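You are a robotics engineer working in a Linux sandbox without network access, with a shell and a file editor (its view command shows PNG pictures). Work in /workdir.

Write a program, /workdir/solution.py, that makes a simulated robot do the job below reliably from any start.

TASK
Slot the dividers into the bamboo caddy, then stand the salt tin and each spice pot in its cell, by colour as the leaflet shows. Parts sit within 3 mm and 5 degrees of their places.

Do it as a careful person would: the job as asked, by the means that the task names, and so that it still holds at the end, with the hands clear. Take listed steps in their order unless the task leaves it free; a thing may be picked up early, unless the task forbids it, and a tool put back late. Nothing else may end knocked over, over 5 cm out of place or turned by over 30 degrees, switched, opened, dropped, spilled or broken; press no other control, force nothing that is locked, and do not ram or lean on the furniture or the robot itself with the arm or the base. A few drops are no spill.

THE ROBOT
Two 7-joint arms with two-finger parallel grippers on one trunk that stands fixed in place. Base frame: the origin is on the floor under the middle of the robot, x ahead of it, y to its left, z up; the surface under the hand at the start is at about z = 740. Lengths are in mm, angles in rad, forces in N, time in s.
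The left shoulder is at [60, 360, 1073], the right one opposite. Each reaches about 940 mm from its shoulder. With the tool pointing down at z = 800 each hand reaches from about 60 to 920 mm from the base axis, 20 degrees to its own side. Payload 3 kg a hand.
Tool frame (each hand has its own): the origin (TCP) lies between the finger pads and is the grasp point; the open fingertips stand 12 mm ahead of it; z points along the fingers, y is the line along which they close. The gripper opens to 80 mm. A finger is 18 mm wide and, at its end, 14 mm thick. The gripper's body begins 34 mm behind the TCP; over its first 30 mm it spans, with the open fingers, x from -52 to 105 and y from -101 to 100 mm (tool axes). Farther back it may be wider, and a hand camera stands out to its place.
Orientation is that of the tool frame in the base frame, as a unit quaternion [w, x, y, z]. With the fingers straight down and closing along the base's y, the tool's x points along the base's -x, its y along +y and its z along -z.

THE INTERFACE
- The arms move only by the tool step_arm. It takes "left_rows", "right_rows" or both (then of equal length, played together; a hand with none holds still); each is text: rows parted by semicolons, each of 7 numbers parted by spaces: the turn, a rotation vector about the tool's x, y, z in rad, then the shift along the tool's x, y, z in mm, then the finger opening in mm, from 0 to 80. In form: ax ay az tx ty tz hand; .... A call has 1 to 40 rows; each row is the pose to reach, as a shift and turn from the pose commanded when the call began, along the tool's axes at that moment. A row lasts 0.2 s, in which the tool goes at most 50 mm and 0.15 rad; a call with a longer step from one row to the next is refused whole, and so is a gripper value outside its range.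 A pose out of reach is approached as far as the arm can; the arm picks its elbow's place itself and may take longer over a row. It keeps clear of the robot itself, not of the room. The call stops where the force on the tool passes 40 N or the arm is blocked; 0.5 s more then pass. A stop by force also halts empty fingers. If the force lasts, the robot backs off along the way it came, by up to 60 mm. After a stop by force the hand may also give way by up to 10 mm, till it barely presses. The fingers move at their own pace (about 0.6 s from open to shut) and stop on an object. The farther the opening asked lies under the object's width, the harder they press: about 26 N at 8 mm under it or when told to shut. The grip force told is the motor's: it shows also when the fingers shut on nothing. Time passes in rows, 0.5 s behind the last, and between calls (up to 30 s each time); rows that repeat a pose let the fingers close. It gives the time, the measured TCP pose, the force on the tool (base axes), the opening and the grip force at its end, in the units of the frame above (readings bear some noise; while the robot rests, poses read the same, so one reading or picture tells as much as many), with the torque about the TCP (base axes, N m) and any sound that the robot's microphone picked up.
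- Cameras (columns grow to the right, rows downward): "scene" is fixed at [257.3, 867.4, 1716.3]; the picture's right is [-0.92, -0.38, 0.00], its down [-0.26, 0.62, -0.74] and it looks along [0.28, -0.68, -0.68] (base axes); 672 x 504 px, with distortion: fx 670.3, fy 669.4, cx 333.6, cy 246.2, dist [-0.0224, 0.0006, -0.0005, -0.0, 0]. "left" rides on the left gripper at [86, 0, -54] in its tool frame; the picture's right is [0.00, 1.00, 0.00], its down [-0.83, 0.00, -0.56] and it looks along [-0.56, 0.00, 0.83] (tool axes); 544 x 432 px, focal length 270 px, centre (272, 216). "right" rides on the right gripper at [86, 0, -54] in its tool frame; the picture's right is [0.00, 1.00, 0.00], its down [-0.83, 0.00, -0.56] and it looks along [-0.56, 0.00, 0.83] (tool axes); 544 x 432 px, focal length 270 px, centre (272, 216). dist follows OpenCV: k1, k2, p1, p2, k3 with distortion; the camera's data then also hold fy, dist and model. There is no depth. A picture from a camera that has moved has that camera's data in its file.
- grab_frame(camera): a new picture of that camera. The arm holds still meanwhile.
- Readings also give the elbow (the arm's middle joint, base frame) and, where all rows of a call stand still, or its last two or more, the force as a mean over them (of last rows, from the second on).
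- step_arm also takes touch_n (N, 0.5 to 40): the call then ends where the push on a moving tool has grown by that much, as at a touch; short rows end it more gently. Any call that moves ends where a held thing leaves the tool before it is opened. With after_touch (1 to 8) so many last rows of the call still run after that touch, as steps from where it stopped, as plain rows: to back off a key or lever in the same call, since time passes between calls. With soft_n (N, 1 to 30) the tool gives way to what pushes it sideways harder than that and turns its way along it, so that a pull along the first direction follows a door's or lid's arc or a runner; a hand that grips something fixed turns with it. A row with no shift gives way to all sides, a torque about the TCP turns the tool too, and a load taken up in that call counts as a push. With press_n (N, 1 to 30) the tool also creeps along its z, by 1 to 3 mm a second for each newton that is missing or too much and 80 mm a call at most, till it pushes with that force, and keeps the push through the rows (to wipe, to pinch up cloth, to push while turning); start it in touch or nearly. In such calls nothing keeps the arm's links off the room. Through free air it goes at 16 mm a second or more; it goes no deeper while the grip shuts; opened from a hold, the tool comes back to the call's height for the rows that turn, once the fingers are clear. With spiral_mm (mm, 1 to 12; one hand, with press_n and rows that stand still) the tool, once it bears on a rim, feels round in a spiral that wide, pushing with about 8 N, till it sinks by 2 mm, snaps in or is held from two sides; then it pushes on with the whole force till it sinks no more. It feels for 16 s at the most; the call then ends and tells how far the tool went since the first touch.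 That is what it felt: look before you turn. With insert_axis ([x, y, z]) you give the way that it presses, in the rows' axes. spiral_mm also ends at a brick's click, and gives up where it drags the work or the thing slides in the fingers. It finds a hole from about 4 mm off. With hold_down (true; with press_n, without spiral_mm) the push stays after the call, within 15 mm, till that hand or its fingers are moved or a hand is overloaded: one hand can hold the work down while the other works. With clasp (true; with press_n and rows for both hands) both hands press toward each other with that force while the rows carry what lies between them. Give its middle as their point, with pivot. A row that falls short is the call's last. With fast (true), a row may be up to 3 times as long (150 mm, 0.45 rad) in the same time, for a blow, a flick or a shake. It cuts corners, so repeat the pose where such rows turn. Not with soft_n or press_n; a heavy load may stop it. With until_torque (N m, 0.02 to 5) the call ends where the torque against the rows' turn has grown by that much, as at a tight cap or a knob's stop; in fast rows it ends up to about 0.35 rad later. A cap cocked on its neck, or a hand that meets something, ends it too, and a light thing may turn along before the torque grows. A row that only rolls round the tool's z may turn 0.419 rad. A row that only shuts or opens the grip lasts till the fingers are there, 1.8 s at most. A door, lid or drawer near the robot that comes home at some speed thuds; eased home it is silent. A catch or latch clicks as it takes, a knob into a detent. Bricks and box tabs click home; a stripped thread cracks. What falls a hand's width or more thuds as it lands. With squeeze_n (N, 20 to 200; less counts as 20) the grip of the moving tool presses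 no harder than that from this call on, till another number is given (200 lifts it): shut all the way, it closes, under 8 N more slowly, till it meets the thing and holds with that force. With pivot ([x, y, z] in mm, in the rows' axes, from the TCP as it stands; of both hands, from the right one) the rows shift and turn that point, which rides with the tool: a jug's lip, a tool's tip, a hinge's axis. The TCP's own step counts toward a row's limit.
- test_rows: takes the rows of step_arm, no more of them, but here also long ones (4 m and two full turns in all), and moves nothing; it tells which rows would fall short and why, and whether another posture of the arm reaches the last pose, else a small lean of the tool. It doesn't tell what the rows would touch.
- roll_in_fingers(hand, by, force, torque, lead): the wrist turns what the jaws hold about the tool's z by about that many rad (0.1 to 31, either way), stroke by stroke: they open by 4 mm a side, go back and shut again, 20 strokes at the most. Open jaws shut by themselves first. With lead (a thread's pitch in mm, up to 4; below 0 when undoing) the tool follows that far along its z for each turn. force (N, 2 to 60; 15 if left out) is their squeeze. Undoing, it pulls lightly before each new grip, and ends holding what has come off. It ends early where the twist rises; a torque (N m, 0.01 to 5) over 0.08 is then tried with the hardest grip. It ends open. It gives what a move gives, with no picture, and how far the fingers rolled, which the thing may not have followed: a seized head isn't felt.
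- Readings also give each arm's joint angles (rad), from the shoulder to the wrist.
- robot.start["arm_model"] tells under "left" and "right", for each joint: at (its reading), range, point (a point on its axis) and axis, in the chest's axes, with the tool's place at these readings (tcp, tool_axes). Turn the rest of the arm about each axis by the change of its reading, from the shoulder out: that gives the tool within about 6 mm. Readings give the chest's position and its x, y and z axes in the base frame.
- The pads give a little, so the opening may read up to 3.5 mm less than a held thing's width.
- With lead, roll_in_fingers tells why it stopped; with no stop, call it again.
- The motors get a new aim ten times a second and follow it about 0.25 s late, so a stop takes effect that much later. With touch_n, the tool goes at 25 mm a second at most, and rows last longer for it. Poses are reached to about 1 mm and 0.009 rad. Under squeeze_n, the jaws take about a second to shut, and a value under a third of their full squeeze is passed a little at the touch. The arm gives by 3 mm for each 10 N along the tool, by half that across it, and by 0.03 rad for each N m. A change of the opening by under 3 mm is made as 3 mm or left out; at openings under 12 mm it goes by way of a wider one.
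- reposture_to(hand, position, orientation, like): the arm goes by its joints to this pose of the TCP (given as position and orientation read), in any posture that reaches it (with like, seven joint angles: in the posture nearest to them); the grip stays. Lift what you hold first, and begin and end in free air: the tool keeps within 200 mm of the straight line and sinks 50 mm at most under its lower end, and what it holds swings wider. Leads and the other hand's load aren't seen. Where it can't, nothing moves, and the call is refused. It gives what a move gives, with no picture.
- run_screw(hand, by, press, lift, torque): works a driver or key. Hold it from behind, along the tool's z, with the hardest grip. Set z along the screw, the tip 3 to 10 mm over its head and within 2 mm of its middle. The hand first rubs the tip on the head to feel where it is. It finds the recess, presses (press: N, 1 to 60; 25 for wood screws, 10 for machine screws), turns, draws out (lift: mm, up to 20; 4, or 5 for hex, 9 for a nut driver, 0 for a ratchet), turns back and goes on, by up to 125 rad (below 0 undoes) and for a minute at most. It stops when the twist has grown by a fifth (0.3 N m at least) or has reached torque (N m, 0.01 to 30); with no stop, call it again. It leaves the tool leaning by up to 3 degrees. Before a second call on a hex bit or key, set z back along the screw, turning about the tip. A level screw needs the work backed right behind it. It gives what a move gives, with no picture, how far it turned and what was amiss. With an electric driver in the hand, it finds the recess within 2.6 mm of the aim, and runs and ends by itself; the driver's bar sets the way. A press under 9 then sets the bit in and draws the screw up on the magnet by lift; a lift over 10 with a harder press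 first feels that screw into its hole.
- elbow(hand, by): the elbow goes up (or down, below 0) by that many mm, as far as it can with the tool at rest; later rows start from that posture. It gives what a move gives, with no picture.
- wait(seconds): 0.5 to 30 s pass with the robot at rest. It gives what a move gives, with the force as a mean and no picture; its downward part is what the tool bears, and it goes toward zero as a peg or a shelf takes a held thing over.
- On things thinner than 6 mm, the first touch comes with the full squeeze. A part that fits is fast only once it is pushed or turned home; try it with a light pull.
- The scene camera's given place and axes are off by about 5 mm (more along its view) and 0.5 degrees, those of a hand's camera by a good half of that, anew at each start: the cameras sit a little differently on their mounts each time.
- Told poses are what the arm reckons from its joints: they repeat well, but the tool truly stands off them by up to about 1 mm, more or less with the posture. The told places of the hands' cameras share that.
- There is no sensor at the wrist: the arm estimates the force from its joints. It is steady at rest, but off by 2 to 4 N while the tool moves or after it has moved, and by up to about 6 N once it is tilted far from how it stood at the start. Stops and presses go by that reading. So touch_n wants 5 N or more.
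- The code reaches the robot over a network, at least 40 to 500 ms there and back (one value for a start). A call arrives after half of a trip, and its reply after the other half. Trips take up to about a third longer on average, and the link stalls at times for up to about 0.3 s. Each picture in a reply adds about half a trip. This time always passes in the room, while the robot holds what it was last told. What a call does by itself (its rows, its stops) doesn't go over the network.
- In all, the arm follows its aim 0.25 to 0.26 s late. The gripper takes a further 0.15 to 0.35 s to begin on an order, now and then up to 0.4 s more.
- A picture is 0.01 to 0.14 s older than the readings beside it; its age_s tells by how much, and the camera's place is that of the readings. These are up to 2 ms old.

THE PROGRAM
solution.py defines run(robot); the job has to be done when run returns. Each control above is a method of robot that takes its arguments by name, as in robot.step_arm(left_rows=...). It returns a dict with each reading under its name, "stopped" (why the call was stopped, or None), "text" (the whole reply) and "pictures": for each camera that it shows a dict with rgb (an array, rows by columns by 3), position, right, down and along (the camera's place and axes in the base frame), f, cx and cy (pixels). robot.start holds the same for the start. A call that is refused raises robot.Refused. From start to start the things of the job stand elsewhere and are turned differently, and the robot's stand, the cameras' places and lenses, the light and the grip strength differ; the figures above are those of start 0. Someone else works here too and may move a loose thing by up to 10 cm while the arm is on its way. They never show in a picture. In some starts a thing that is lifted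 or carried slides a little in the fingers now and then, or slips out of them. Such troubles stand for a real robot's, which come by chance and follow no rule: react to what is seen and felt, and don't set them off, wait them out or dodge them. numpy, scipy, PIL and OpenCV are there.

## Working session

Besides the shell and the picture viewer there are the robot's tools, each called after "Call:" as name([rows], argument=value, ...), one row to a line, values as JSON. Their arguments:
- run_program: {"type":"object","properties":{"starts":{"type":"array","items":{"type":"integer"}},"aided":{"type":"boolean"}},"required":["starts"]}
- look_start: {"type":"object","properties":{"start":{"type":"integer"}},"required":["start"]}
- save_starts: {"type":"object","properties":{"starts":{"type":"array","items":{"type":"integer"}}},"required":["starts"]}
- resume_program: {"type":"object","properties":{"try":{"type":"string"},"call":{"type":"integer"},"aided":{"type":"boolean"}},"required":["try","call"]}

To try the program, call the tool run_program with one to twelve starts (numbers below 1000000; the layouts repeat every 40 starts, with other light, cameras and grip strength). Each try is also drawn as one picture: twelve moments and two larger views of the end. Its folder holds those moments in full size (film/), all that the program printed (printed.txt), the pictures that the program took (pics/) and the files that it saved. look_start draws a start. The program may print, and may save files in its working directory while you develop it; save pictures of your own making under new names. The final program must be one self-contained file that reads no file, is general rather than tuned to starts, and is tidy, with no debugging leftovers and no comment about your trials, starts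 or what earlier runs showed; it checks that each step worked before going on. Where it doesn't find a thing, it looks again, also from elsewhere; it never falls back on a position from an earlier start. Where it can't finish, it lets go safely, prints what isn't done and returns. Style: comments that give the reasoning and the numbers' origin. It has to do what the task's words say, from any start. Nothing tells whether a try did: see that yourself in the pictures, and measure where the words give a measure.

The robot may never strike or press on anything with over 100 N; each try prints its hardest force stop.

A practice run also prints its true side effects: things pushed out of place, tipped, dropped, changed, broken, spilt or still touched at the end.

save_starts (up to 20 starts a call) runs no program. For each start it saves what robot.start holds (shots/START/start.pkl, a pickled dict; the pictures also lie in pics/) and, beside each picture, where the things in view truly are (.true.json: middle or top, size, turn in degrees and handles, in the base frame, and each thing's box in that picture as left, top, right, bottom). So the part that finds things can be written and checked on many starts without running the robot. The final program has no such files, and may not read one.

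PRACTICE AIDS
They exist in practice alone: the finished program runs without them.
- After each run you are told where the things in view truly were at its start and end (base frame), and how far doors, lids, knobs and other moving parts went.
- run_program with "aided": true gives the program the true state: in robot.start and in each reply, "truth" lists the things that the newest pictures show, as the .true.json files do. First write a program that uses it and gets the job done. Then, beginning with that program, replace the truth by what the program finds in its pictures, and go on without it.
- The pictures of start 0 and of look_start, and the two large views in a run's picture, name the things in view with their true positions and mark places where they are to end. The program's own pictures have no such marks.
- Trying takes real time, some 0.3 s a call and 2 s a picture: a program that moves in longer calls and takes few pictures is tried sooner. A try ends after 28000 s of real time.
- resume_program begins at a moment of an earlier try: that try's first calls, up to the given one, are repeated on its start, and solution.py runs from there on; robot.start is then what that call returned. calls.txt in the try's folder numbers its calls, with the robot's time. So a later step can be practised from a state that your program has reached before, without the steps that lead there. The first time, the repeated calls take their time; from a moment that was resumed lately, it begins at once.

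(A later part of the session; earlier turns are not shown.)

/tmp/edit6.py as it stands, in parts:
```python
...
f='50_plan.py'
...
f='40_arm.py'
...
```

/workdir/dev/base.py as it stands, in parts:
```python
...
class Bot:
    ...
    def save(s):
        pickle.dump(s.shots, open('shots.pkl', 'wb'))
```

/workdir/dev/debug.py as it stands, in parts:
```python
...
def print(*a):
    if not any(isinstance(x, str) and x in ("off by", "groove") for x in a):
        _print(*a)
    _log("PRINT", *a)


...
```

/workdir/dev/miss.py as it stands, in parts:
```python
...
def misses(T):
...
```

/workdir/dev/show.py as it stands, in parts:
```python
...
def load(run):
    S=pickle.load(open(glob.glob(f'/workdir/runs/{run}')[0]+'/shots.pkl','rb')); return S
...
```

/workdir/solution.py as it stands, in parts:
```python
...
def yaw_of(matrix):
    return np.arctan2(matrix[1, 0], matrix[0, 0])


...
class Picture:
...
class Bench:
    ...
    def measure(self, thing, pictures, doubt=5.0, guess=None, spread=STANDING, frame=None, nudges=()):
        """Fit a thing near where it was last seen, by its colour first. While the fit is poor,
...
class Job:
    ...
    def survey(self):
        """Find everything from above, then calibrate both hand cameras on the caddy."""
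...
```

```bash
cd /workdir; cp solution.py dev/final_039.py; ls runs/039_start110/pics | grep png | head -28 | tr '\n' ' '; cat runs/039_start110/pics/002_left.json | cut -c1-500; grep -n "class Picture" -A22 parts/30_vision.py; grep -n "COLOURS\s*=" -A22 parts/30_vision.py
```

```text
000_left.png 000_right.png 000_scene.png 002_left.png 004_left.png 007_right.png 009_right.png 013_right.png 016_right.png 018_right.png 022_left.png 025_left.png 027_left.png 033_left.png 035_left.png 038_right.png 040_right.png 044_right.png 047_right.png 049_right.png 053_left.png 056_left.png 058_left.png 061_left.png 065_left.png 070_left.png 076_left.png 077_right.png {"position": [514.5, 239.9, 1125.3], "right": [0.0009, 1.0, 0.0003], "down": [0.8268, -0.001, 0.5625], "along": [0.5625, -0.0003, -0.8268], "f": 270.5, "cx": 272.0, "cy": 216.0, "age_s": 0.045}
46:class Picture:
47-    def __init__(self, data, camera, opening=None):
48-        self.data, self.camera = data, camera
49-        self.told = told_pose(data)
50-        self.rgb = np.asarray(data["rgb"], np.float32)
51-        self.tool = self.told @ inverse(camera.told_seat)
52-        self.blockers = [(fingers_shape(round(opening)), self.tool)]
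53-        camera.grey = self._table_grey()
54-        self.hsv = cv2.cvtColor(cv2.GaussianBlur(self.rgb, (0, 0), 0.7) / camera.grey, cv2.COLOR_RGB2HSV)
55-        self.hsv[..., 0] = (self.hsv[..., 0] + 40) % 360 - 40     # keeps the reds in one piece
56-        self._masks = {}
57-
58-    @property
59-    def eye(self):
60-        return self.told @ self.camera.error
61-
62-    def project(self, points):
63-        """Pixels of points in the base frame, and whether they fall into the picture."""
64-        local = apply(inverse(self.eye), points)
65-        plane = local[..., :2] / np.maximum(local[..., 2:], 1)
66-        pixels = plane * self.data["f"] + (self.data["cx"] - 0.5, self.data["cy"] - 0.5)
67-        inside = (local[..., 2] > 10) & (pixels > 3).all(-1) & (pixels < np.array(self.rgb.shape[1::-1]) - 4).all(-1)
68-        return pixels, inside
20:COLOURS = {
21-    "red": lambda h, s, v: hue_band(h, -15, 13) * ramp(s, 0.4, 0.55) * ramp(v, 0.3, 0.45),
22-    "orange": lambda h, s, v: hue_band(h, 14, 30.5) * ramp(s, 0.58, 0.72) * ramp(v, 0.55, 0.8),
23-    "yellow": lambda h, s, v: hue_band(h, 40.5, 62) * ramp(s, 0.55, 0.7),
24-    "green": lambda h, s, v: hue_band(h, 75, 140) * ramp(s, 0.22, 0.35),
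25-    "blue": lambda h, s, v: hue_band(h, 205, 245) * ramp(s, 0.28, 0.42),
26-    "teal": lambda h, s, v: hue_band(h, 160, 203) * ramp(s, 0.25, 0.4),
27-    "black": lambda h, s, v: ramp(v, 0.62, 0.46) * ramp(s * np.minimum(v * 4, 1), 0.42, 0.3),
28-    "white": lambda h, s, v: ramp(v, 1.05, 1.25) * ramp(s, 0.28, 0.18),
29-    "pale": lambda h, s, v: ramp(v, 1.12, 1.32) * ramp(s, 0.24, 0.15),
30-    "table": lambda h, s, v: ramp(v, 0.5, 0.6) * np.maximum(ramp(v, 1.3, 1.2), smooth(v)) * ramp(s, 0.2, 0.13),
31-    "wood": lambda h, s, v: hue_band(h, 10, 62) * ramp(s, 0.25, 0.4),
32-    "bamboo": lambda h, s, v: hue_band(h, 29.5, 42) * ramp(s, 0.33, 0.47),
33-    "walnut": lambda h, s, v: hue_band(h, 5, 31) * ramp(s, 0.3, 0.44) * ramp(s * v, 0.85, 0.7),
34-}
35-
36-
37-class Camera:
38-    """What is known of a camera beyond what its pictures tell: its true seat and its grey."""
39-
40-    def __init__(self, told_seat=None):
41-        self.told_seat = told_seat    # hand cameras: the told pose in the tool's frame
42-        self.error = np.eye(4)        # the true pose in the frame of the told one
```

```bash
cd /workdir && cat > dev/t40.py <<'EOF'
exec(open('/workdir/solution.py').read().split('# ---------------- development')[0])
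import pickle,glob,json,sys
from PIL import Image
np.set_printoptions(precision=2,suppress=True,linewidth=150)
class R: start=pickle.load(open(f'/workdir/shots/{sys.argv[2]}/start.pkl','rb'))
P=[p for p in sorted(glob.glob(f'runs/{sys.argv[1]}/pics/*.png'),key=lambda f:int(f.split('/')[-1].split('_')[0])) if '000_' not in p]
j=Job(R); it=iter(P)
def pic(arm):
    p=next(it); assert arm.hand in p,(p,arm.hand)
    d=json.load(open(p[:-3]+'json')); d['rgb']=np.array(Image.open(p).convert('RGB')); return Picture(d,arm.camera,80)
j.overview=lambda arm:[pic(arm),pic(arm)]
j.views=lambda arm,point,spins,*a,**k:[pic(arm) for s in spins]
cs=j.bench.colour_shares
def shares(patches,colours,pictures,but=()):
    r=cs(patches,colours,pictures,but)
    if len(colours)>1:
        print(r.max(1), 'leaflet',j.bench.leaflet.place[:3,3],np.degrees(yaw_of(j.bench.leaflet.place)).round(1),[ (round(f.support,2),f.count) for f in [j.bench.measure(j.bench.leaflet,pictures[:4])]])
    return r
j.bench.colour_shares=shares
for k in range(2):
    try: j.survey(); print('ok'); break
    except Trouble as e: print(e)
EOF
python dev/t40.py 039_start110 110; python - <<'EOF'
from PIL import Image
M=Image.new('RGB',(408*4,324))
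for i,n in enumerate(['002_left','004_left','007_right','009_right']): M.paste(Image.open(f'/workdir/runs/039_start110/pics/{n}.png').rotate(180).resize((408,324)),(408*i,0))
M.save('/workdir/pics/m.png')
EOF
grep -o '"name": "leaflet[^}]*' shots/110/pics/000_scene.true.json | cut -c1-200
```

```text
Traceback (most recent call last):
  File "/workdir/dev/t40.py", line 21, in <module>
    try: j.survey(); print('ok'); break
         ~~~~~~~~^^
  File "<string>", line 1457, in survey
  File "<string>", line 1228, in find
  File "<string>", line 656, in search
  File "/workdir/dev/t40.py", line 15, in shares
    r=cs(patches,colours,pictures,but)
  File "<string>", line 1273, in colour_shares
ValueError: setting an array element with a sequence. The requested array has an inhomogeneous shape after 2 dimensions. The detected shape was (1, 4) + inhomogeneous part.
```

View /workdir/pics/m.png

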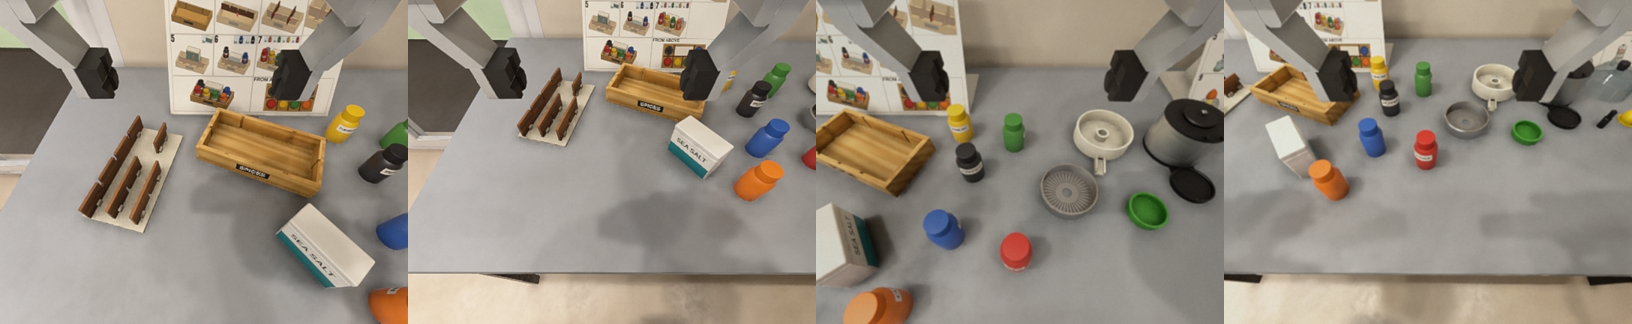

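```bash
cd /workdir && sed -i 's/def shares(/def _sh(/; s/colour_shares=shares/colour_shares=_sh/' dev/t40.py && python dev/t40.py 039_start110 110
```

```text
[0.51 0.38 0.56 0.41 0.36 0.5 ] leaflet [935.58 111.93 740.19] -89.1 [(0.83, 197)]
the leaflet cannot be read
[0.98 0.98 0.98 0.98 0.98 0.98] leaflet [922.5  110.23 740.15] -90.6 [(0.99, 239)]
ok
```

Call:
run_program(starts=[116,117,118,119,120,121,122,123,124,125,126,127])

```text
start 116: the program ran to its end; ended at 458 s after 285 calls; force stops 0; side effects: none; picture: runs/041_start116/film.png
truly, at the start (base frame, mm): bamboo caddy middle [642.0, -20.0, 763.0], turned -175.0 degrees; long divider middle [696.0, 292.0, 768.0], turned -3.0 degrees; cross divider middle [644.0, 249.0, 768.0], turned -3.0 degrees; cross divider middle [641.0, 204.0, 768.0], turned -3.0 degrees; short divider middle [776.0, 221.0, 768.0], turned -3.0 degrees; paprika pot middle [614.0, -256.0, 783.0], turned 103.0 degrees; turmeric pot middle [754.0, -201.0, 783.0], turned 143.0 degrees; oregano pot middle [723.0, -292.0, 783.0], turned -6.0 degrees; cumin pot middle [408.0, -72.0, 783.0], turned 124.0 degrees; pepper pot middle [625.0, -167.0, 783.0], turned 29.0 degrees; juniper pot middle [467.0, -183.0, 783.0], turned -178.0 degrees; sea salt tin middle [468.0, 194.0, 781.0], turned -104.0 degrees; divider holder middle [694.0, 247.0, 749.0], turned -93.0 degrees; pulp strainer middle [595.0, -430.0, 755.0], turned -90.0 degrees; spouted juice bowl middle [716.0, -521.0, 762.0], turned -102.0 degrees; drip dish middle [555.0, -575.0, 749.0], turned -90.0 degrees
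truly, at the end (base frame, mm): bamboo caddy middle [643.0, -21.0, 763.0], turned -175.0 degrees; long divider middle [644.0, -21.0, 766.0], turned 5.0 degrees; cross divider middle [584.0, -25.0, 766.0], turned -85.0 degrees; cross divider middle [703.0, -16.0, 766.0], turned -85.0 degrees; short divider middle [641.0, 8.0, 766.0], turned -85.0 degrees; paprika pot middle [730.0, 17.0, 789.0], turned 163.0 degrees; turmeric pot middle [671.0, 14.0, 789.0], turned -154.0 degrees; oregano pot middle [612.0, 8.0, 789.0], turned 5.0 degrees; cumin pot middle [552.0, 3.0, 789.0], turned -178.0 degrees; pepper pot middle [737.0, -43.0, 789.0], turned -8.0 degrees; juniper pot middle [557.0, -57.0, 789.0], turned 133.0 degrees; sea salt tin middle [647.0, -50.0, 787.0], turned -175.0 degrees; pulp strainer middle [595.0, -430.0, 755.0], turned -90.0 degrees; drip dish middle [555.0, -575.0, 749.0], turned -90.0 degrees
Done.

start 117: the program ran to its end; ended at 564 s after 286 calls; force stops 0; side effects: none; picture: runs/041_start117/film.png
truly, at the start (base frame, mm): bamboo caddy middle [683.0, 40.0, 763.0], turned -83.0 degrees; long divider middle [674.0, 316.0, 768.0], turned -4.0 degrees; cross divider middle [621.0, 274.0, 768.0], turned -4.0 degrees; cross divider middle [618.0, 229.0, 768.0], turned -4.0 degrees; short divider middle [752.0, 243.0, 768.0], turned -4.0 degrees; paprika pot middle [642.0, -294.0, 783.0], turned 137.0 degrees; turmeric pot middle [766.0, -200.0, 783.0], turned -121.0 degrees; oregano pot middle [755.0, -291.0, 783.0], turned 180.0 degrees; cumin pot middle [523.0, -141.0, 783.0], turned 64.0 degrees; pepper pot middle [661.0, -192.0, 783.0], turned -50.0 degrees; juniper pot middle [388.0, -215.0, 783.0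], turned -125.0 degrees; sea salt tin middle [480.0, -5.0, 781.0], turned -121.0 degrees; pulp strainer middle [595.0, -430.0, 755.0], turned -90.0 degrees; divider holder middle [670.0, 271.0, 749.0], turned -94.0 degrees; drip dish middle [555.0, -575.0, 749.0], turned -90.0 degrees; spouted juice bowl middle [716.0, -521.0, 762.0], turned -102.0 degrees
truly, at the end (base frame, mm): bamboo caddy middle [683.0, 39.0, 763.0], turned -83.0 degrees; long divider middle [683.0, 39.0, 766.0], turned -83.0 degrees; cross divider middle [676.0, 99.0, 766.0], turned 7.0 degrees; cross divider middle [690.0, -20.0, 766.0], turned 7.0 degrees; short divider middle [654.0, 36.0, 766.0], turned 7.0 degrees; paprika pot middle [642.0, 125.0, 789.0], turned 101.0 degrees; turmeric pot middle [650.0, 66.0, 789.0], turned -137.0 degrees; oregano pot middle [657.0, 6.0, 789.0], turned -74.0 degrees; cumin pot middle [665.0, -53.0, 789.0], turned 40.0 degrees; pepper pot middle [701.0, 133.0, 789.0], turned -90.0 degrees; juniper pot middle [723.0, -46.0, 789.0], turned -101.0 degrees; sea salt tin middle [713.0, 43.0, 787.0], turned -83.0 degrees; pulp strainer middle [595.0, -430.0, 755.0], turned -90.0 degrees; drip dish middle [555.0, -575.0, 749.0], turned -90.0 degrees
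Done.

start 118: the program ran to its end; ended at 538 s after 309 calls; force stops 0; side effects: none; picture: runs/041_start118/film.png
truly, at the start (base frame, mm): bamboo caddy middle [783.0, 151.0, 763.0], turned -89.0 degrees; long divider middle [688.0, 461.0, 768.0], turned -24.0 degrees; cross divider middle [624.0, 441.0, 768.0], turned -24.0 degrees; cross divider middle [606.0, 400.0, 768.0], turned -24.0 degrees; short divider middle [737.0, 366.0, 768.0], turned -24.0 degrees; paprika pot middle [810.0, -206.0, 783.0], turned -43.0 degrees; turmeric pot middle [853.0, -60.0, 783.0], turned -169.0 degrees; oregano pot middle [949.0, -176.0, 783.0], turned 23.0 degrees; cumin pot middle [649.0, 143.0, 783.0], turned -2.0 degrees; pepper pot middle [742.0, -48.0, 783.0], turned -74.0 degrees; juniper pot middle [622.0, 62.0, 783.0], turned -78.0 degrees; sea salt tin middle [520.0, 156.0, 781.0], turned 170.0 degrees; divider holder middle [670.0, 420.0, 749.0], turned -114.0 degrees; pulp strainer middle [695.0, -280.0, 755.0], turned -90.0 degrees; drip dish middle [655.0, -425.0, 749.0], turned -90.0 degrees
truly, at the end (base frame, mm): bamboo caddy middle [784.0, 153.0, 763.0], turned -89.0 degrees; long divider middle [785.0, 153.0, 766.0], turned -89.0 degrees; cross divider middle [785.0, 93.0, 766.0], turned 1.0 degrees; cross divider middle [784.0, 212.0, 766.0], turned 1.0 degrees; short divider middle [756.0, 153.0, 766.0], turned 1.0 degrees; paprika pot middle [755.0, 242.0, 789.0], turned 45.0 degrees; turmeric pot middle [754.0, 181.0, 789.0], turned -148.0 degrees; oregano pot middle [755.0, 123.0, 789.0], turned 48.0 degrees; cumin pot middle [755.0, 62.0, 789.0], turned -64.0 degrees; pepper pot middle [814.0, 242.0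, 789.0], turned -99.0 degrees; juniper pot middle [815.0, 63.0, 789.0], turned -77.0 degrees; sea salt tin middle [814.0, 153.0, 787.0], turned 90.0 degrees; drip dish middle [655.0, -425.0, 749.0], turned -90.0 degrees; divider holder middle [670.0, 422.0, 749.0], turned -114.0 degrees
Done.

start 119: the program ran to its end; ended at 828 s after 396 calls; force stops 0; side effects: none; picture: runs/041_start119/film.png
truly, at the start (base frame, mm): bamboo caddy middle [775.0, 173.0, 763.0], turned -89.0 degrees; long divider middle [646.0, 467.0, 768.0], turned 25.0 degrees; cross divider middle [619.0, 405.0, 768.0], turned 25.0 degrees; cross divider middle [639.0, 364.0, 768.0], turned 25.0 degrees; short divider middle [749.0, 441.0, 768.0], turned 25.0 degrees; paprika pot middle [720.0, -152.0, 783.0], turned -117.0 degrees; turmeric pot middle [826.0, -7.0, 783.0], turned -119.0 degrees; oregano pot middle [833.0, -95.0, 783.0], turned -86.0 degrees; cumin pot middle [595.0, 25.0, 783.0], turned 167.0 degrees; pepper pot middle [717.0, 0.0, 783.0], turned -84.0 degrees; juniper pot middle [531.0, -96.0, 783.0], turned 71.0 degrees; sea salt tin middle [644.0, 201.0, 781.0], turned 81.0 degrees; pulp strainer middle [695.0, -280.0, 755.0], turned -90.0 degrees; divider holder middle [665.0, 426.0, 749.0], turned -65.0 degrees; drip dish middle [655.0, -425.0, 749.0], turned -90.0 degrees; spouted juice bowl middle [816.0, -371.0, 762.0], turned -102.0 degrees
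truly, at the end (base frame, mm): bamboo caddy middle [774.0, 170.0, 763.0], turned -89.0 degrees; long divider middle [774.0, 170.0, 766.0], turned -89.0 degrees; cross divider middle [775.0, 110.0, 766.0], turned 1.0 degrees; cross divider middle [773.0, 230.0, 766.0], turned 1.0 degrees; short divider middle [745.0, 169.0, 766.0], turned 1.0 degrees; paprika pot middle [742.0, 259.0, 789.0], turned -106.0 degrees; turmeric pot middle [743.0, 198.0, 789.0], turned -107.0 degrees; oregano pot middle [746.0, 139.0, 789.0], turned -98.0 degrees; cumin pot middle [746.0, 78.0, 789.0], turned -155.0 degrees; pepper pot middle [802.0, 261.0, 789.0], turned -87.0 degrees; juniper pot middle [806.0, 80.0, 789.0], turned 87.0 degrees; sea salt tin middle [804.0, 170.0, 787.0], turned 91.0 degrees; drip dish middle [655.0, -425.0, 749.0], turned -90.0 degrees; divider holder middle [665.0, 426.0, 749.0], turned -65.0 degrees
Trouble: the leaflet cannot be read.
Trouble: the left arm did not arrive: stopped in row 4 (left hand): the held thing left the tool; the commanded pose is now the measured one.
Trouble: the yellow pot is not where it was.
Done.

start 120: the program ran to its end; ended at 479 s after 284 calls; force stops 0; side effects: none; picture: runs/041_start120/film.png
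truly, at the start (base frame, mm): bamboo caddy middle [711.0, 3.0, 763.0], turned -83.0 degrees; long divider middle [705.0, 300.0, 768.0], turned -2.0 degrees; cross divider middle [653.0, 257.0, 768.0], turned -2.0 degrees; cross divider middle [651.0, 212.0, 768.0], turned -2.0 degrees; short divider middle [785.0, 229.0, 768.0], turned -2.0 degrees; paprika pot middle [561.0, -326.0, 783.0], turned -31.0 degrees; turmeric pot middle [761.0, -189.0, 783.0], turned 133.0 degrees; oregano pot middle [655.0, -344.0, 783.0], turned -58.0 degrees; cumin pot middle [481.0, -69.0, 783.0], turned -150.0 degrees; pepper pot middle [597.0, -201.0, 783.0], turned -146.0 degrees; juniper pot middle [417.0, -215.0, 783.0], turned 118.0 degrees; sea salt tin middle [570.0, 35.0, 781.0], turned 100.0 degrees; pulp strainer middle [595.0, -480.0, 755.0], turned -90.0 degrees; divider holder middle [703.0, 255.0, 749.0], turned -92.0 degrees; spouted juice bowl middle [716.0, -571.0, 762.0], turned -102.0 degrees; drip dish middle [555.0, -625.0, 749.0], turned -90.0 degrees
truly, at the end (base frame, mm): bamboo caddy middle [712.0, 3.0, 763.0], turned -83.0 degrees; long divider middle [712.0, 3.0, 766.0], turned -83.0 degrees; cross divider middle [719.0, -56.0, 766.0], turned 7.0 degrees; cross divider middle [705.0, 63.0, 766.0], turned 7.0 degrees; short divider middle [683.0, 0.0, 766.0], turned 7.0 degrees; turmeric pot middle [680.0, 30.0, 789.0], turned 54.0 degrees; oregano pot middle [686.0, -30.0, 789.0], turned -65.0 degrees; cumin pot middle [694.0, -90.0, 789.0], turned -174.0 degrees; pepper pot middle [732.0, 95.0, 789.0], turned -143.0 degrees; juniper pot middle [753.0, -82.0, 789.0], turned 143.0 degrees; sea salt tin middle [743.0, 7.0, 787.0], turned 97.0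 degrees; pulp strainer middle [595.0, -480.0, 755.0], turned -90.0 degrees; drip dish middle [555.0, -625.0, 749.0], turned -90.0 degrees
Done.

start 121: the program ran to its end; ended at 511 s after 298 calls; force stops 0; side effects: none; picture: runs/041_start121/film.png
truly, at the start (base frame, mm): bamboo caddy middle [680.0, 121.0, 763.0], turned 101.0 degrees; long divider middle [639.0, 437.0, 768.0], turned -14.0 degrees; cross divider middle [579.0, 406.0, 768.0], turned -14.0 degrees; cross divider middle [569.0, 362.0, 768.0], turned -14.0 degrees; short divider middle [703.0, 352.0, 768.0], turned -14.0 degrees; paprika pot middle [631.0, -161.0, 783.0], turned -94.0 degrees; turmeric pot middle [777.0, -83.0, 783.0], turned -118.0 degrees; oregano pot middle [760.0, -177.0, 783.0], turned -173.0 degrees; cumin pot middle [468.0, 2.0, 783.0], turned -166.0 degrees; pepper pot middle [601.0, -58.0, 783.0], turned -91.0 degrees; juniper pot middle [537.0, -159.0, 783.0], turned -163.0 degrees; sea salt tin middle [475.0, 149.0, 781.0], turned -133.0 degrees; divider holder middle [628.0, 393.0, 749.0], turned -104.0 degrees; pulp strainer middle [595.0, -330.0, 755.0], turned -90.0 degrees; leaflet middle [884.0, 203.0, 873.0], turned -91.0 degrees; spouted juice bowl middle [716.0, -421.0, 762.0], turned -102.0 degrees
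truly, at the end (base frame, mm): bamboo caddy middle [683.0, 121.0, 763.0], turned 101.0 degrees; long divider middle [683.0, 121.0, 766.0], turned -79.0 degrees; cross divider middle [695.0, 62.0, 766.0], turned 11.0 degrees; cross divider middle [671.0, 180.0, 766.0], turned 11.0 degrees; short divider middle [711.0, 126.0, 766.0], turned -169.0 degrees; paprika pot middle [732.0, 39.0, 789.0], turned -24.0 degrees; turmeric pot middle [719.0, 98.0, 789.0], turned -137.0 degrees; oregano pot middle [707.0, 156.0, 789.0], turned 169.0 degrees; cumin pot middle [695.0, 215.0, 789.0], turned -108.0 degrees; pepper pot middle [671.0, 27.0, 789.0], turned -91.0 degrees; juniper pot middle [636.0, 203.0, 789.0], turned -143.0 degrees; sea salt tin middle [654.0, 116.0, 787.0], turned -79.0 degrees; drip dish middle [555.0, -475.0, 749.0], turned -90.0 degrees; pulp strainer middle [595.0, -330.0, 755.0], turned -90.0 degrees; divider holder middle [628.0, 394.0, 749.0], turned -104.0 degrees
Done.

start 122: the program ran to its end; ended at 484 s after 284 calls; force stops 0; side effects: none; picture: runs/041_start122/film.png
truly, at the start (base frame, mm): bamboo caddy middle [655.0, 88.0, 763.0], turned -88.0 degrees; long divider middle [634.0, 359.0, 768.0], turned -7.0 degrees; cross divider middle [579.0, 320.0, 768.0], turned -7.0 degrees; cross divider middle [573.0, 276.0, 768.0], turned -7.0 degrees; short divider middle [708.0, 282.0, 768.0], turned -7.0 degrees; paprika pot middle [499.0, -209.0, 783.0], turned 162.0 degrees; turmeric pot middle [735.0, -146.0, 783.0], turned -78.0 degrees; oregano pot middle [750.0, -309.0, 783.0], turned 73.0 degrees; cumin pot middle [501.0, -44.0, 783.0], turned -177.0 degrees; pepper pot middle [663.0, -133.0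, 783.0], turned -86.0 degrees; juniper pot middle [574.0, -135.0, 783.0], turned -100.0 degrees; sea salt tin middle [495.0, 42.0, 781.0], turned 180.0 degrees; divider holder middle [628.0, 314.0, 749.0], turned -97.0 degrees; pulp strainer middle [595.0, -380.0, 755.0], turned -90.0 degrees; drip dish middle [555.0, -525.0, 749.0], turned -90.0 degrees; spouted juice bowl middle [716.0, -471.0, 762.0], turned -102.0 degrees
truly, at the end (base frame, mm): bamboo caddy middle [656.0, 88.0, 763.0], turned -88.0 degrees; long divider middle [657.0, 88.0, 766.0], turned -88.0 degrees; cross divider middle [654.0, 148.0, 766.0], turned 2.0 degrees; cross divider middle [659.0, 28.0, 766.0], turned 2.0 degrees; short divider middle [628.0, 87.0, 766.0], turned 2.0 degrees; paprika pot middle [624.0, 177.0, 789.0], turned -132.0 degrees; turmeric pot middle [625.0, 118.0, 789.0], turned -101.0 degrees; oregano pot middle [628.0, 58.0, 789.0], turned 51.0 degrees; cumin pot middle [630.0, -2.0, 789.0], turned 152.0 degrees; pepper pot middle [684.0, 178.0, 789.0], turned -110.0 degrees; juniper pot middle [690.0, -1.0, 789.0], turned -105.0 degrees; sea salt tin middle [687.0, 89.0, 787.0], turned 92.0 degrees; drip dish middle [555.0, -525.0, 749.0], turned -90.0 degrees; pulp strainer middle [595.0, -380.0, 755.0], turned -90.0 degrees; divider holder middle [629.0, 315.0, 749.0], turned -97.0 degrees
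Done.

start 123: the program ran to its end; ended at 551 s after 318 calls; force stops 0; side effects: none; picture: runs/041_start123/film.png
truly, at the start (base frame, mm): bamboo caddy middle [664.0, 116.0, 763.0], turned -88.0 degrees; long divider middle [626.0, 397.0, 768.0], turned -4.0 degrees; cross divider middle [573.0, 356.0, 768.0], turned -4.0 degrees; cross divider middle [570.0, 311.0, 768.0], turned -4.0 degrees; short divider middle [705.0, 324.0, 768.0], turned -4.0 degrees; paprika pot middle [610.0, -186.0, 783.0], turned -66.0 degrees; turmeric pot middle [744.0, -122.0, 783.0], turned 2.0 degrees; oregano pot middle [799.0, -219.0, 783.0], turned 20.0 degrees; cumin pot middle [536.0, 1.0, 783.0], turned -103.0 degrees; pepper pot middle [627.0, -98.0, 783.0], turned -129.0 degrees; juniper pot middle [384.0, -2.0, 783.0], turned -106.0 degrees; sea salt tin middle [537.0, 171.0, 781.0], turned -108.0 degrees; pulp strainer middle [595.0, -330.0, 755.0], turned -90.0 degrees; divider holder middle [623.0, 352.0, 749.0], turned -94.0 degrees; spouted juice bowl middle [716.0, -421.0, 762.0], turned -102.0 degrees; drip dish middle [555.0, -475.0, 749.0], turned -90.0 degrees
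truly, at the end (base frame, mm): bamboo caddy middle [664.0, 117.0, 763.0], turned -88.0 degrees; long divider middle [665.0, 117.0, 766.0], turned -88.0 degrees; cross divider middle [667.0, 57.0, 766.0], turned 2.0 degrees; cross divider middle [662.0, 176.0, 766.0], turned 2.0 degrees; short divider middle [635.0, 115.0, 766.0], turned 3.0 degrees; paprika pot middle [631.0, 205.0, 789.0], turned 2.0 degrees; turmeric pot middle [634.0, 145.0, 789.0], turned 116.0 degrees; oregano pot middle [637.0, 86.0, 789.0], turned 4.0 degrees; cumin pot middle [639.0, 26.0, 789.0], turned -144.0 degrees; pepper pot middle [691.0, 207.0, 789.0], turned -136.0 degrees; juniper pot middle [698.0, 27.0, 789.0], turned -99.0 degrees; sea salt tin middle [694.0, 118.0, 787.0], turned -88.0 degrees; drip dish middle [555.0, -475.0, 749.0], turned -90.0 degrees; pulp strainer middle [594.0, -331.0, 755.0], turned -90.0 degrees; divider holder middle [623.0, 352.0, 749.0], turned -94.0 degrees
Trouble: the right arm did not arrive: stopped in row 5 (right hand): the held thing left the tool; the commanded pose is now the measured one.
Trouble: something is in the way of the yellow pot.
Done.

start 124: the program ran to its end; ended at 491 s after 280 calls; force stops 0; side effects: none; picture: runs/041_start124/film.png
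truly, at the start (base frame, mm): bamboo caddy middle [686.0, -15.0, 763.0], turned -89.0 degrees; long divider middle [684.0, 282.0, 768.0], turned -29.0 degrees; cross divider middle [619.0, 267.0, 768.0], turned -29.0 degrees; cross divider middle [597.0, 227.0, 768.0], turned -29.0 degrees; short divider middle [725.0, 183.0, 768.0], turned -29.0 degrees; paprika pot middle [609.0, -328.0, 783.0], turned -97.0 degrees; turmeric pot middle [796.0, -199.0, 783.0], turned -130.0 degrees; oregano pot middle [782.0, -336.0, 783.0], turned -128.0 degrees; cumin pot middle [529.0, -130.0, 783.0], turned -141.0 degrees; pepper pot middle [678.0, -189.0, 783.0], turned 90.0 degrees; juniper pot middle [426.0, -153.0, 783.0], turned 63.0 degrees; sea salt tin middle [488.0, 45.0, 781.0], turned 44.0 degrees; pulp strainer middle [595.0, -480.0, 755.0], turned -90.0 degrees; divider holder middle [663.0, 243.0, 749.0], turned -119.0 degrees; spouted juice bowl middle [716.0, -571.0, 762.0], turned -102.0 degrees; drip dish middle [555.0, -625.0, 749.0], turned -90.0 degrees
truly, at the end (base frame, mm): bamboo caddy middle [686.0, -16.0, 763.0], turned -89.0 degrees; long divider middle [686.0, -16.0, 766.0], turned -89.0 degrees; cross divider middle [686.0, -76.0, 766.0], turned 1.0 degrees; cross divider middle [685.0, 44.0, 766.0], turned 1.0 degrees; short divider middle [657.0, -16.0, 766.0], turned 1.0 degrees; paprika pot middle [654.0, 74.0, 789.0], turned 3.0 degrees; turmeric pot middle [657.0, 14.0, 789.0], turned -160.0 degrees; oregano pot middle [657.0, -46.0, 789.0], turned -145.0 degrees; cumin pot middle [658.0, -105.0, 789.0], turned -170.0 degrees; pepper pot middle [714.0, 75.0, 789.0], turned 99.0 degrees; juniper pot middle [717.0, -105.0, 789.0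], turned 58.0 degrees; sea salt tin middle [715.0, -15.0, 787.0], turned 91.0 degrees; pulp strainer middle [595.0, -480.0, 755.0], turned -90.0 degrees; drip dish middle [555.0, -625.0, 749.0], turned -90.0 degrees
Done.

start 125: the program ran to its end; ended at 624 s after 341 calls; force stops 0; side effects: none; picture: runs/041_start125/film.png
truly, at the start (base frame, mm): bamboo caddy middle [781.0, 8.0, 763.0], turned -89.0 degrees; long divider middle [708.0, 287.0, 768.0], turned 14.0 degrees; cross divider middle [670.0, 232.0, 768.0], turned 14.0 degrees; cross divider middle [681.0, 188.0, 768.0], turned 14.0 degrees; short divider middle [805.0, 242.0, 768.0], turned 14.0 degrees; paprika pot middle [646.0, -283.0, 783.0], turned 140.0 degrees; turmeric pot middle [786.0, -183.0, 783.0], turned -105.0 degrees; oregano pot middle [773.0, -324.0, 783.0], turned 49.0 degrees; cumin pot middle [638.0, -68.0, 783.0], turned 52.0 degrees; pepper pot middle [685.0, -195.0, 783.0], turned -67.0 degrees; juniper pot middle [475.0, -47.0, 783.0], turned -83.0 degrees; sea salt tin middle [475.0, 49.0, 781.0], turned 22.0 degrees; pulp strainer middle [645.0, -430.0, 755.0], turned -90.0 degrees; drip dish middle [605.0, -575.0, 749.0], turned -90.0 degrees; divider holder middle [719.0, 244.0, 749.0], turned -76.0 degrees; spouted juice bowl middle [766.0, -521.0, 762.0], turned -102.0 degrees
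truly, at the end (base frame, mm): bamboo caddy middle [782.0, 7.0, 763.0], turned -89.0 degrees; long divider middle [782.0, 7.0, 766.0], turned 91.0 degrees; cross divider middle [781.0, 67.0, 766.0], turned 1.0 degrees; cross divider middle [784.0, -53.0, 766.0], turned -179.0 degrees; short divider middle [754.0, 6.0, 766.0], turned 1.0 degrees; paprika pot middle [751.0, 97.0, 789.0], turned 94.0 degrees; turmeric pot middle [753.0, 37.0, 789.0], turned -140.0 degrees; oregano pot middle [752.0, -24.0, 789.0], turned 155.0 degrees; cumin pot middle [755.0, -83.0, 789.0], turned 26.0 degrees; pepper pot middle [811.0, 98.0, 789.0], turned -101.0 degrees; juniper pot middle [814.0, -81.0, 789.0], turned -83.0 degrees; sea salt tin middle [813.0, 7.0, 787.0], turned 91.0 degrees; pulp strainer middle [645.0, -430.0, 755.0], turned -90.0 degrees; drip dish middle [605.0, -575.0, 749.0], turned -90.0 degrees
Trouble: the right arm did not arrive: stopped in row 5 (right hand): the held thing left the tool; the commanded pose is now the measured one.
Trouble: the left arm did not arrive: stopped in row 4 (left hand): the held thing left the tool; the commanded pose is now the measured one.
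Trouble: the left arm did not arrive: stopped in row 5 (left hand): the held thing left the tool; the commanded pose is now the measured one.
Trouble: the yellow pot is not where it was.
Done.

start 126: the program ran to its end; ended at 499 s after 301 calls; force stops 0; side effects: none; picture: runs/041_start126/film.png
truly, at the start (base frame, mm): bamboo caddy middle [683.0, 2.0, 763.0], turned -91.0 degrees; long divider middle [691.0, 285.0, 768.0], turned -11.0 degrees; cross divider middle [633.0, 250.0, 768.0], turned -11.0 degrees; cross divider middle [625.0, 206.0, 768.0], turned -11.0 degrees; short divider middle [760.0, 203.0, 768.0], turned -11.0 degrees; paprika pot middle [525.0, -316.0, 783.0], turned -144.0 degrees; turmeric pot middle [871.0, -262.0, 783.0], turned 86.0 degrees; oregano pot middle [624.0, -292.0, 783.0], turned 100.0 degrees; cumin pot middle [522.0, -19.0, 783.0], turned 137.0 degrees; pepper pot middle [708.0, -186.0, 783.0], turned 21.0 degrees; juniper pot middle [527.0, -104.0, 783.0], turned -160.0 degrees; sea salt tin middle [479.0, 91.0, 781.0], turned -110.0 degrees; divider holder middle [682.0, 241.0, 749.0], turned -101.0 degrees; pulp strainer middle [595.0, -430.0, 755.0], turned -90.0 degrees; spouted juice bowl middle [716.0, -521.0, 762.0], turned -102.0 degrees; drip dish middle [555.0, -575.0, 749.0], turned -90.0 degrees
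truly, at the end (base frame, mm): bamboo caddy middle [684.0, 2.0, 763.0], turned -91.0 degrees; long divider middle [684.0, 2.0, 766.0], turned -91.0 degrees; cross divider middle [683.0, -57.0, 766.0], turned -1.0 degrees; cross divider middle [685.0, 62.0, 766.0], turned -1.0 degrees; short divider middle [655.0, 3.0, 766.0], turned -1.0 degrees; paprika pot middle [655.0, 92.0, 789.0], turned -40.0 degrees; turmeric pot middle [653.0, 34.0, 789.0], turned -139.0 degrees; oregano pot middle [653.0, -26.0, 789.0], turned 73.0 degrees; cumin pot middle [653.0, -87.0, 789.0], turned 90.0 degrees; pepper pot middle [716.0, 92.0, 789.0], turned 31.0 degrees; juniper pot middle [713.0, -87.0, 789.0], turned -150.0 degrees; sea salt tin middle [713.0, 2.0, 787.0], turned -91.0 degrees; pulp strainer middle [595.0, -430.0, 755.0], turned -90.0 degrees; drip dish middle [555.0, -575.0, 749.0], turned -90.0 degrees
Trouble: the left arm did not arrive: stopped in row 7 (left hand): the held thing left the tool; the commanded pose is now the measured one.
Done.

start 127: the program ran to its end; ended at 558 s after 303 calls; force stops 0; side effects: none; picture: runs/041_start127/film.png
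truly, at the start (base frame, mm): bamboo caddy middle [707.0, 8.0, 763.0], turned -78.0 degrees; long divider middle [599.0, 307.0, 768.0], turned -19.0 degrees; cross divider middle [537.0, 281.0, 768.0], turned -19.0 degrees; cross divider middle [522.0, 239.0, 768.0], turned -19.0 degrees; short divider middle [655.0, 217.0, 768.0], turned -19.0 degrees; paprika pot middle [604.0, -310.0, 783.0], turned -37.0 degrees; turmeric pot middle [749.0, -189.0, 783.0], turned 49.0 degrees; oregano pot middle [693.0, -275.0, 783.0], turned 32.0 degrees; cumin pot middle [405.0, -118.0, 783.0], turned -31.0 degrees; pepper pot middle [541.0, -115.0, 783.0], turned -161.0 degrees; juniper pot middle [437.0, -220.0, 783.0], turned -84.0 degrees; sea salt tin middle [491.0, -29.0, 781.0], turned -11.0 degrees; divider holder middle [584.0, 265.0, 749.0], turned -109.0 degrees; pulp strainer middle [595.0, -430.0, 755.0], turned -90.0 degrees
truly, at the end (base frame, mm): bamboo caddy middle [707.0, 8.0, 763.0], turned -78.0 degrees; long divider middle [707.0, 8.0, 766.0], turned -79.0 degrees; cross divider middle [695.0, 67.0, 766.0], turned 12.0 degrees; cross divider middle [719.0, -51.0, 766.0], turned -169.0 degrees; short divider middle [679.0, 2.0, 766.0], turned 12.0 degrees; paprika pot middle [659.0, 91.0, 789.0], turned -56.0 degrees; turmeric pot middle [672.0, 31.0, 789.0], turned -33.0 degrees; oregano pot middle [685.0, -28.0, 789.0], turned 19.0 degrees; cumin pot middle [696.0, -86.0, 789.0], turned -49.0 degrees; pepper pot middle [719.0, 103.0, 789.0], turned -143.0 degrees; juniper pot middle [754.0, -74.0, 789.0], turned -51.0 degrees; sea salt tin middle [737.0, 14.0, 787.0], turned -78.0 degrees; pulp strainer middle [595.0, -430.0, 755.0], turned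 -90.0 degrees; drip dish middle [555.0, -575.0, 749.0], turned -90.0 degrees; divider holder middle [584.0, 265.0, 749.0], turned -109.0 degrees
Trouble: the blue pot is not where it was.
Done.
```

```bash
cd /workdir && cmp solution.py runs/041_start127/solution.py && cmp solution.py runs/039_start104/solution.py && echo "same file" && cat > dev/m41.py <<'EOF'
exec(open('dev/miss.py').read().split("if __name__")[0])
N=['long divider','cross divider','cross divider','short divider','paprika pot','turmeric pot','oregano pot','cumin pot','pepper pot','juniper pot','sea salt tin']
D='''116 643 -21 -175|644 -21 584 -25 703 -16 641 8 730 17 671 14 612 8 552 3 737 -43 557 -57 647 -50|5 -85 -85 -85 -175
117 683 39 -83|683 39 676 99 690 -20 654 36 642 125 650 66 657 6 665 -53 701 133 723 -46 713 43|-83 7 7 7 -83
118 784 153 -89|785 153 785 93 784 212 756 153 755 242 754 181 755 123 755 62 814 242 815 63 814 153|-89 1 1 1 90
119 774 170 -89|774 170 775 110 773 230 745 169 742 259 743 198 746 139 746 78 802 261 806 80 804 170|-89 1 1 1 91
120 712 3 -83|712 3 719 -56 705 63 683 0 nan nan 680 30 686 -30 694 -90 732 95 753 -82 743 7|-83 7 7 7 97
121 683 121 101|683 121 695 62 671 180 711 126 732 39 719 98 707 156 695 215 671 27 636 203 654 116|-79 11 11 -169 -79
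122 656 88 -88|657 88 654 148 659 28 628 87 624 177 625 118 628 58 630 -2 684 178 690 -1 687 89|-88 2 2 2 92
123 664 117 -88|665 117 667 57 662 176 635 115 631 205 634 145 637 86 639 26 691 207 698 27 694 118|-88 2 2 3 -88
124 686 -16 -89|686 -16 686 -76 685 44 657 -16 654 74 657 14 657 -46 658 -105 714 75 717 -105 715 -15|-89 1 1 1 91
125 782 7 -89|782 7 781 67 784 -53 754 6 751 97 753 37 752 -24 755 -83 811 98 814 -81 813 7|91 1 -179 1 91
126 684 2 -91|684 2 683 -57 685 62 655 3 655 92 653 34 653 -26 653 -87 716 92 713 -87 713 2|-91 -1 -1 -1 -91
127 707 8 -78|707 8 695 67 719 -51 679 2 659 91 672 31 685 -28 696 -86 719 103 754 -74 737 14|-79 12 -169 12 -78'''
for line in D.splitlines():
    a,b,c=[list(map(float,p.split())) for p in line.split('|')]
    T=[dict(name='bamboo caddy',centre=a[1:3]+[0],yaw=a[3])]+[dict(name=n,centre=b[2*i:2*i+2]+[0]) for i,n in enumerate(N) if b[2*i]==b[2*i]]
    m=[(round(float(np.linalg.norm(d)),1),n) for n,d,z in misses(T)]
    turn=max(abs((y-a[3]-o+90)%180-90) for y,o in zip(c,(0,90,90,90,0)))
    print(int(a[0]),len(m),'parts',max(m),'turn',turn)
EOF
python dev/m41.py; python - <<'EOF'
from PIL import Image, ImageDraw
import glob
M=Image.new('RGB',(408*4,324*3))
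for i,s in enumerate(range(116,128)):
    p=sorted(glob.glob(f'/workdir/runs/041_start{s}/pics/*.png'),key=lambda f:int(f.split('/')[-1].split('_')[0]))[-2]
    im=Image.open(p).convert('RGB').rotate(180).resize((408,324)); ImageDraw.Draw(im).text((4,308),str(s),fill='yellow')
    M.paste(im,(408*(i%4),324*(i//4)))
M.save('/workdir/pics/ends41.png')
EOF
for k in "left the tool" "caught on the rim\|stuck" "in the way" "not where it was" "leaflet"; do echo "$k: $(cat runs/039_*/printed.txt runs/041_*/printed.txt | grep -c "$k") times in $(grep -l "$k" runs/039_*/printed.txt runs/041_*/printed.txt | wc -l) tries"; done; cat runs/039_*/printed.txt runs/041_*/printed.txt | grep -c "^Done\.$"
```

```text
same file
116 11 parts (2.7, 'turmeric pot') turn 0.0
117 11 parts (1.4, 'pepper pot') turn 0.0
118 11 parts (2.1, 'paprika pot') turn 1.0
119 11 parts (1.5, 'turmeric pot') turn 0.0
120 10 parts (1.5, 'turmeric pot') turn 0.0
121 11 parts (2.0, 'paprika pot') turn 0.0
122 11 parts (1.7, 'pepper pot') turn 0.0
123 11 parts (1.8, 'oregano pot') turn 1.0
124 11 parts (1.6, 'cumin pot') turn 0.0
125 11 parts (1.7, 'turmeric pot') turn 0.0
126 11 parts (2.1, 'turmeric pot') turn 0.0
127 11 parts (1.4, 'oregano pot') turn 1.0
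left the tool: 15 times in 9 tries
caught on the rim\|stuck: 4 times in 4 tries
in the way: 1 times in 1 tries
not where it was: 7 times in 5 tries
leaflet: 2 times in 2 tries
24
```

View /workdir/pics/ends41.png

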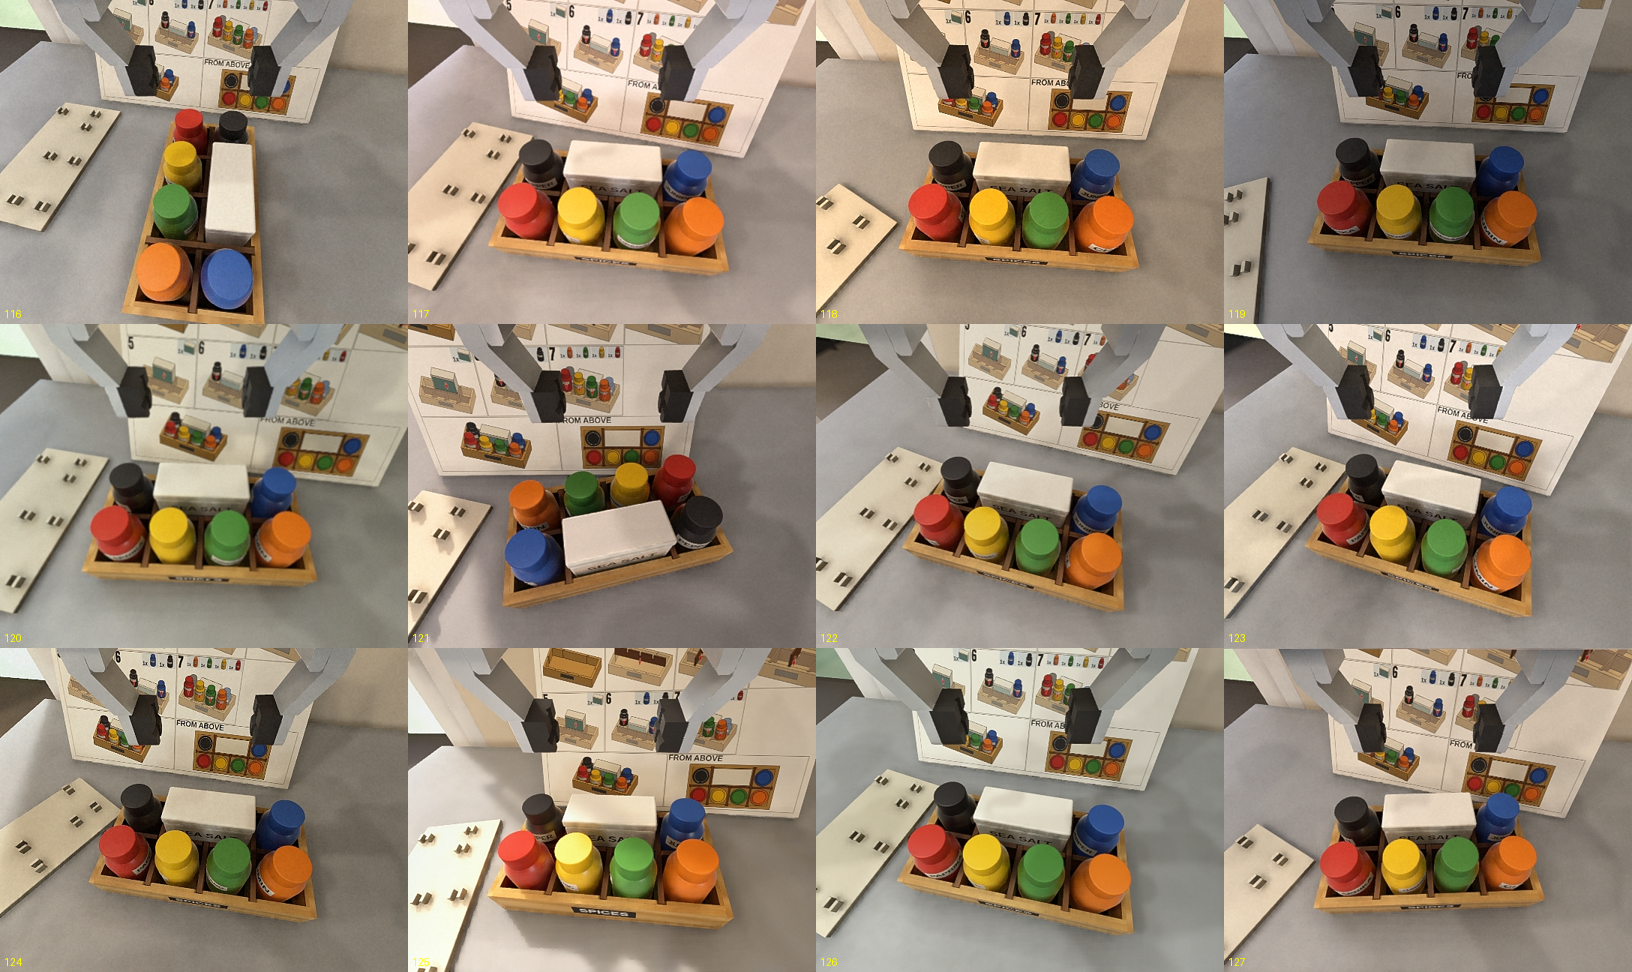

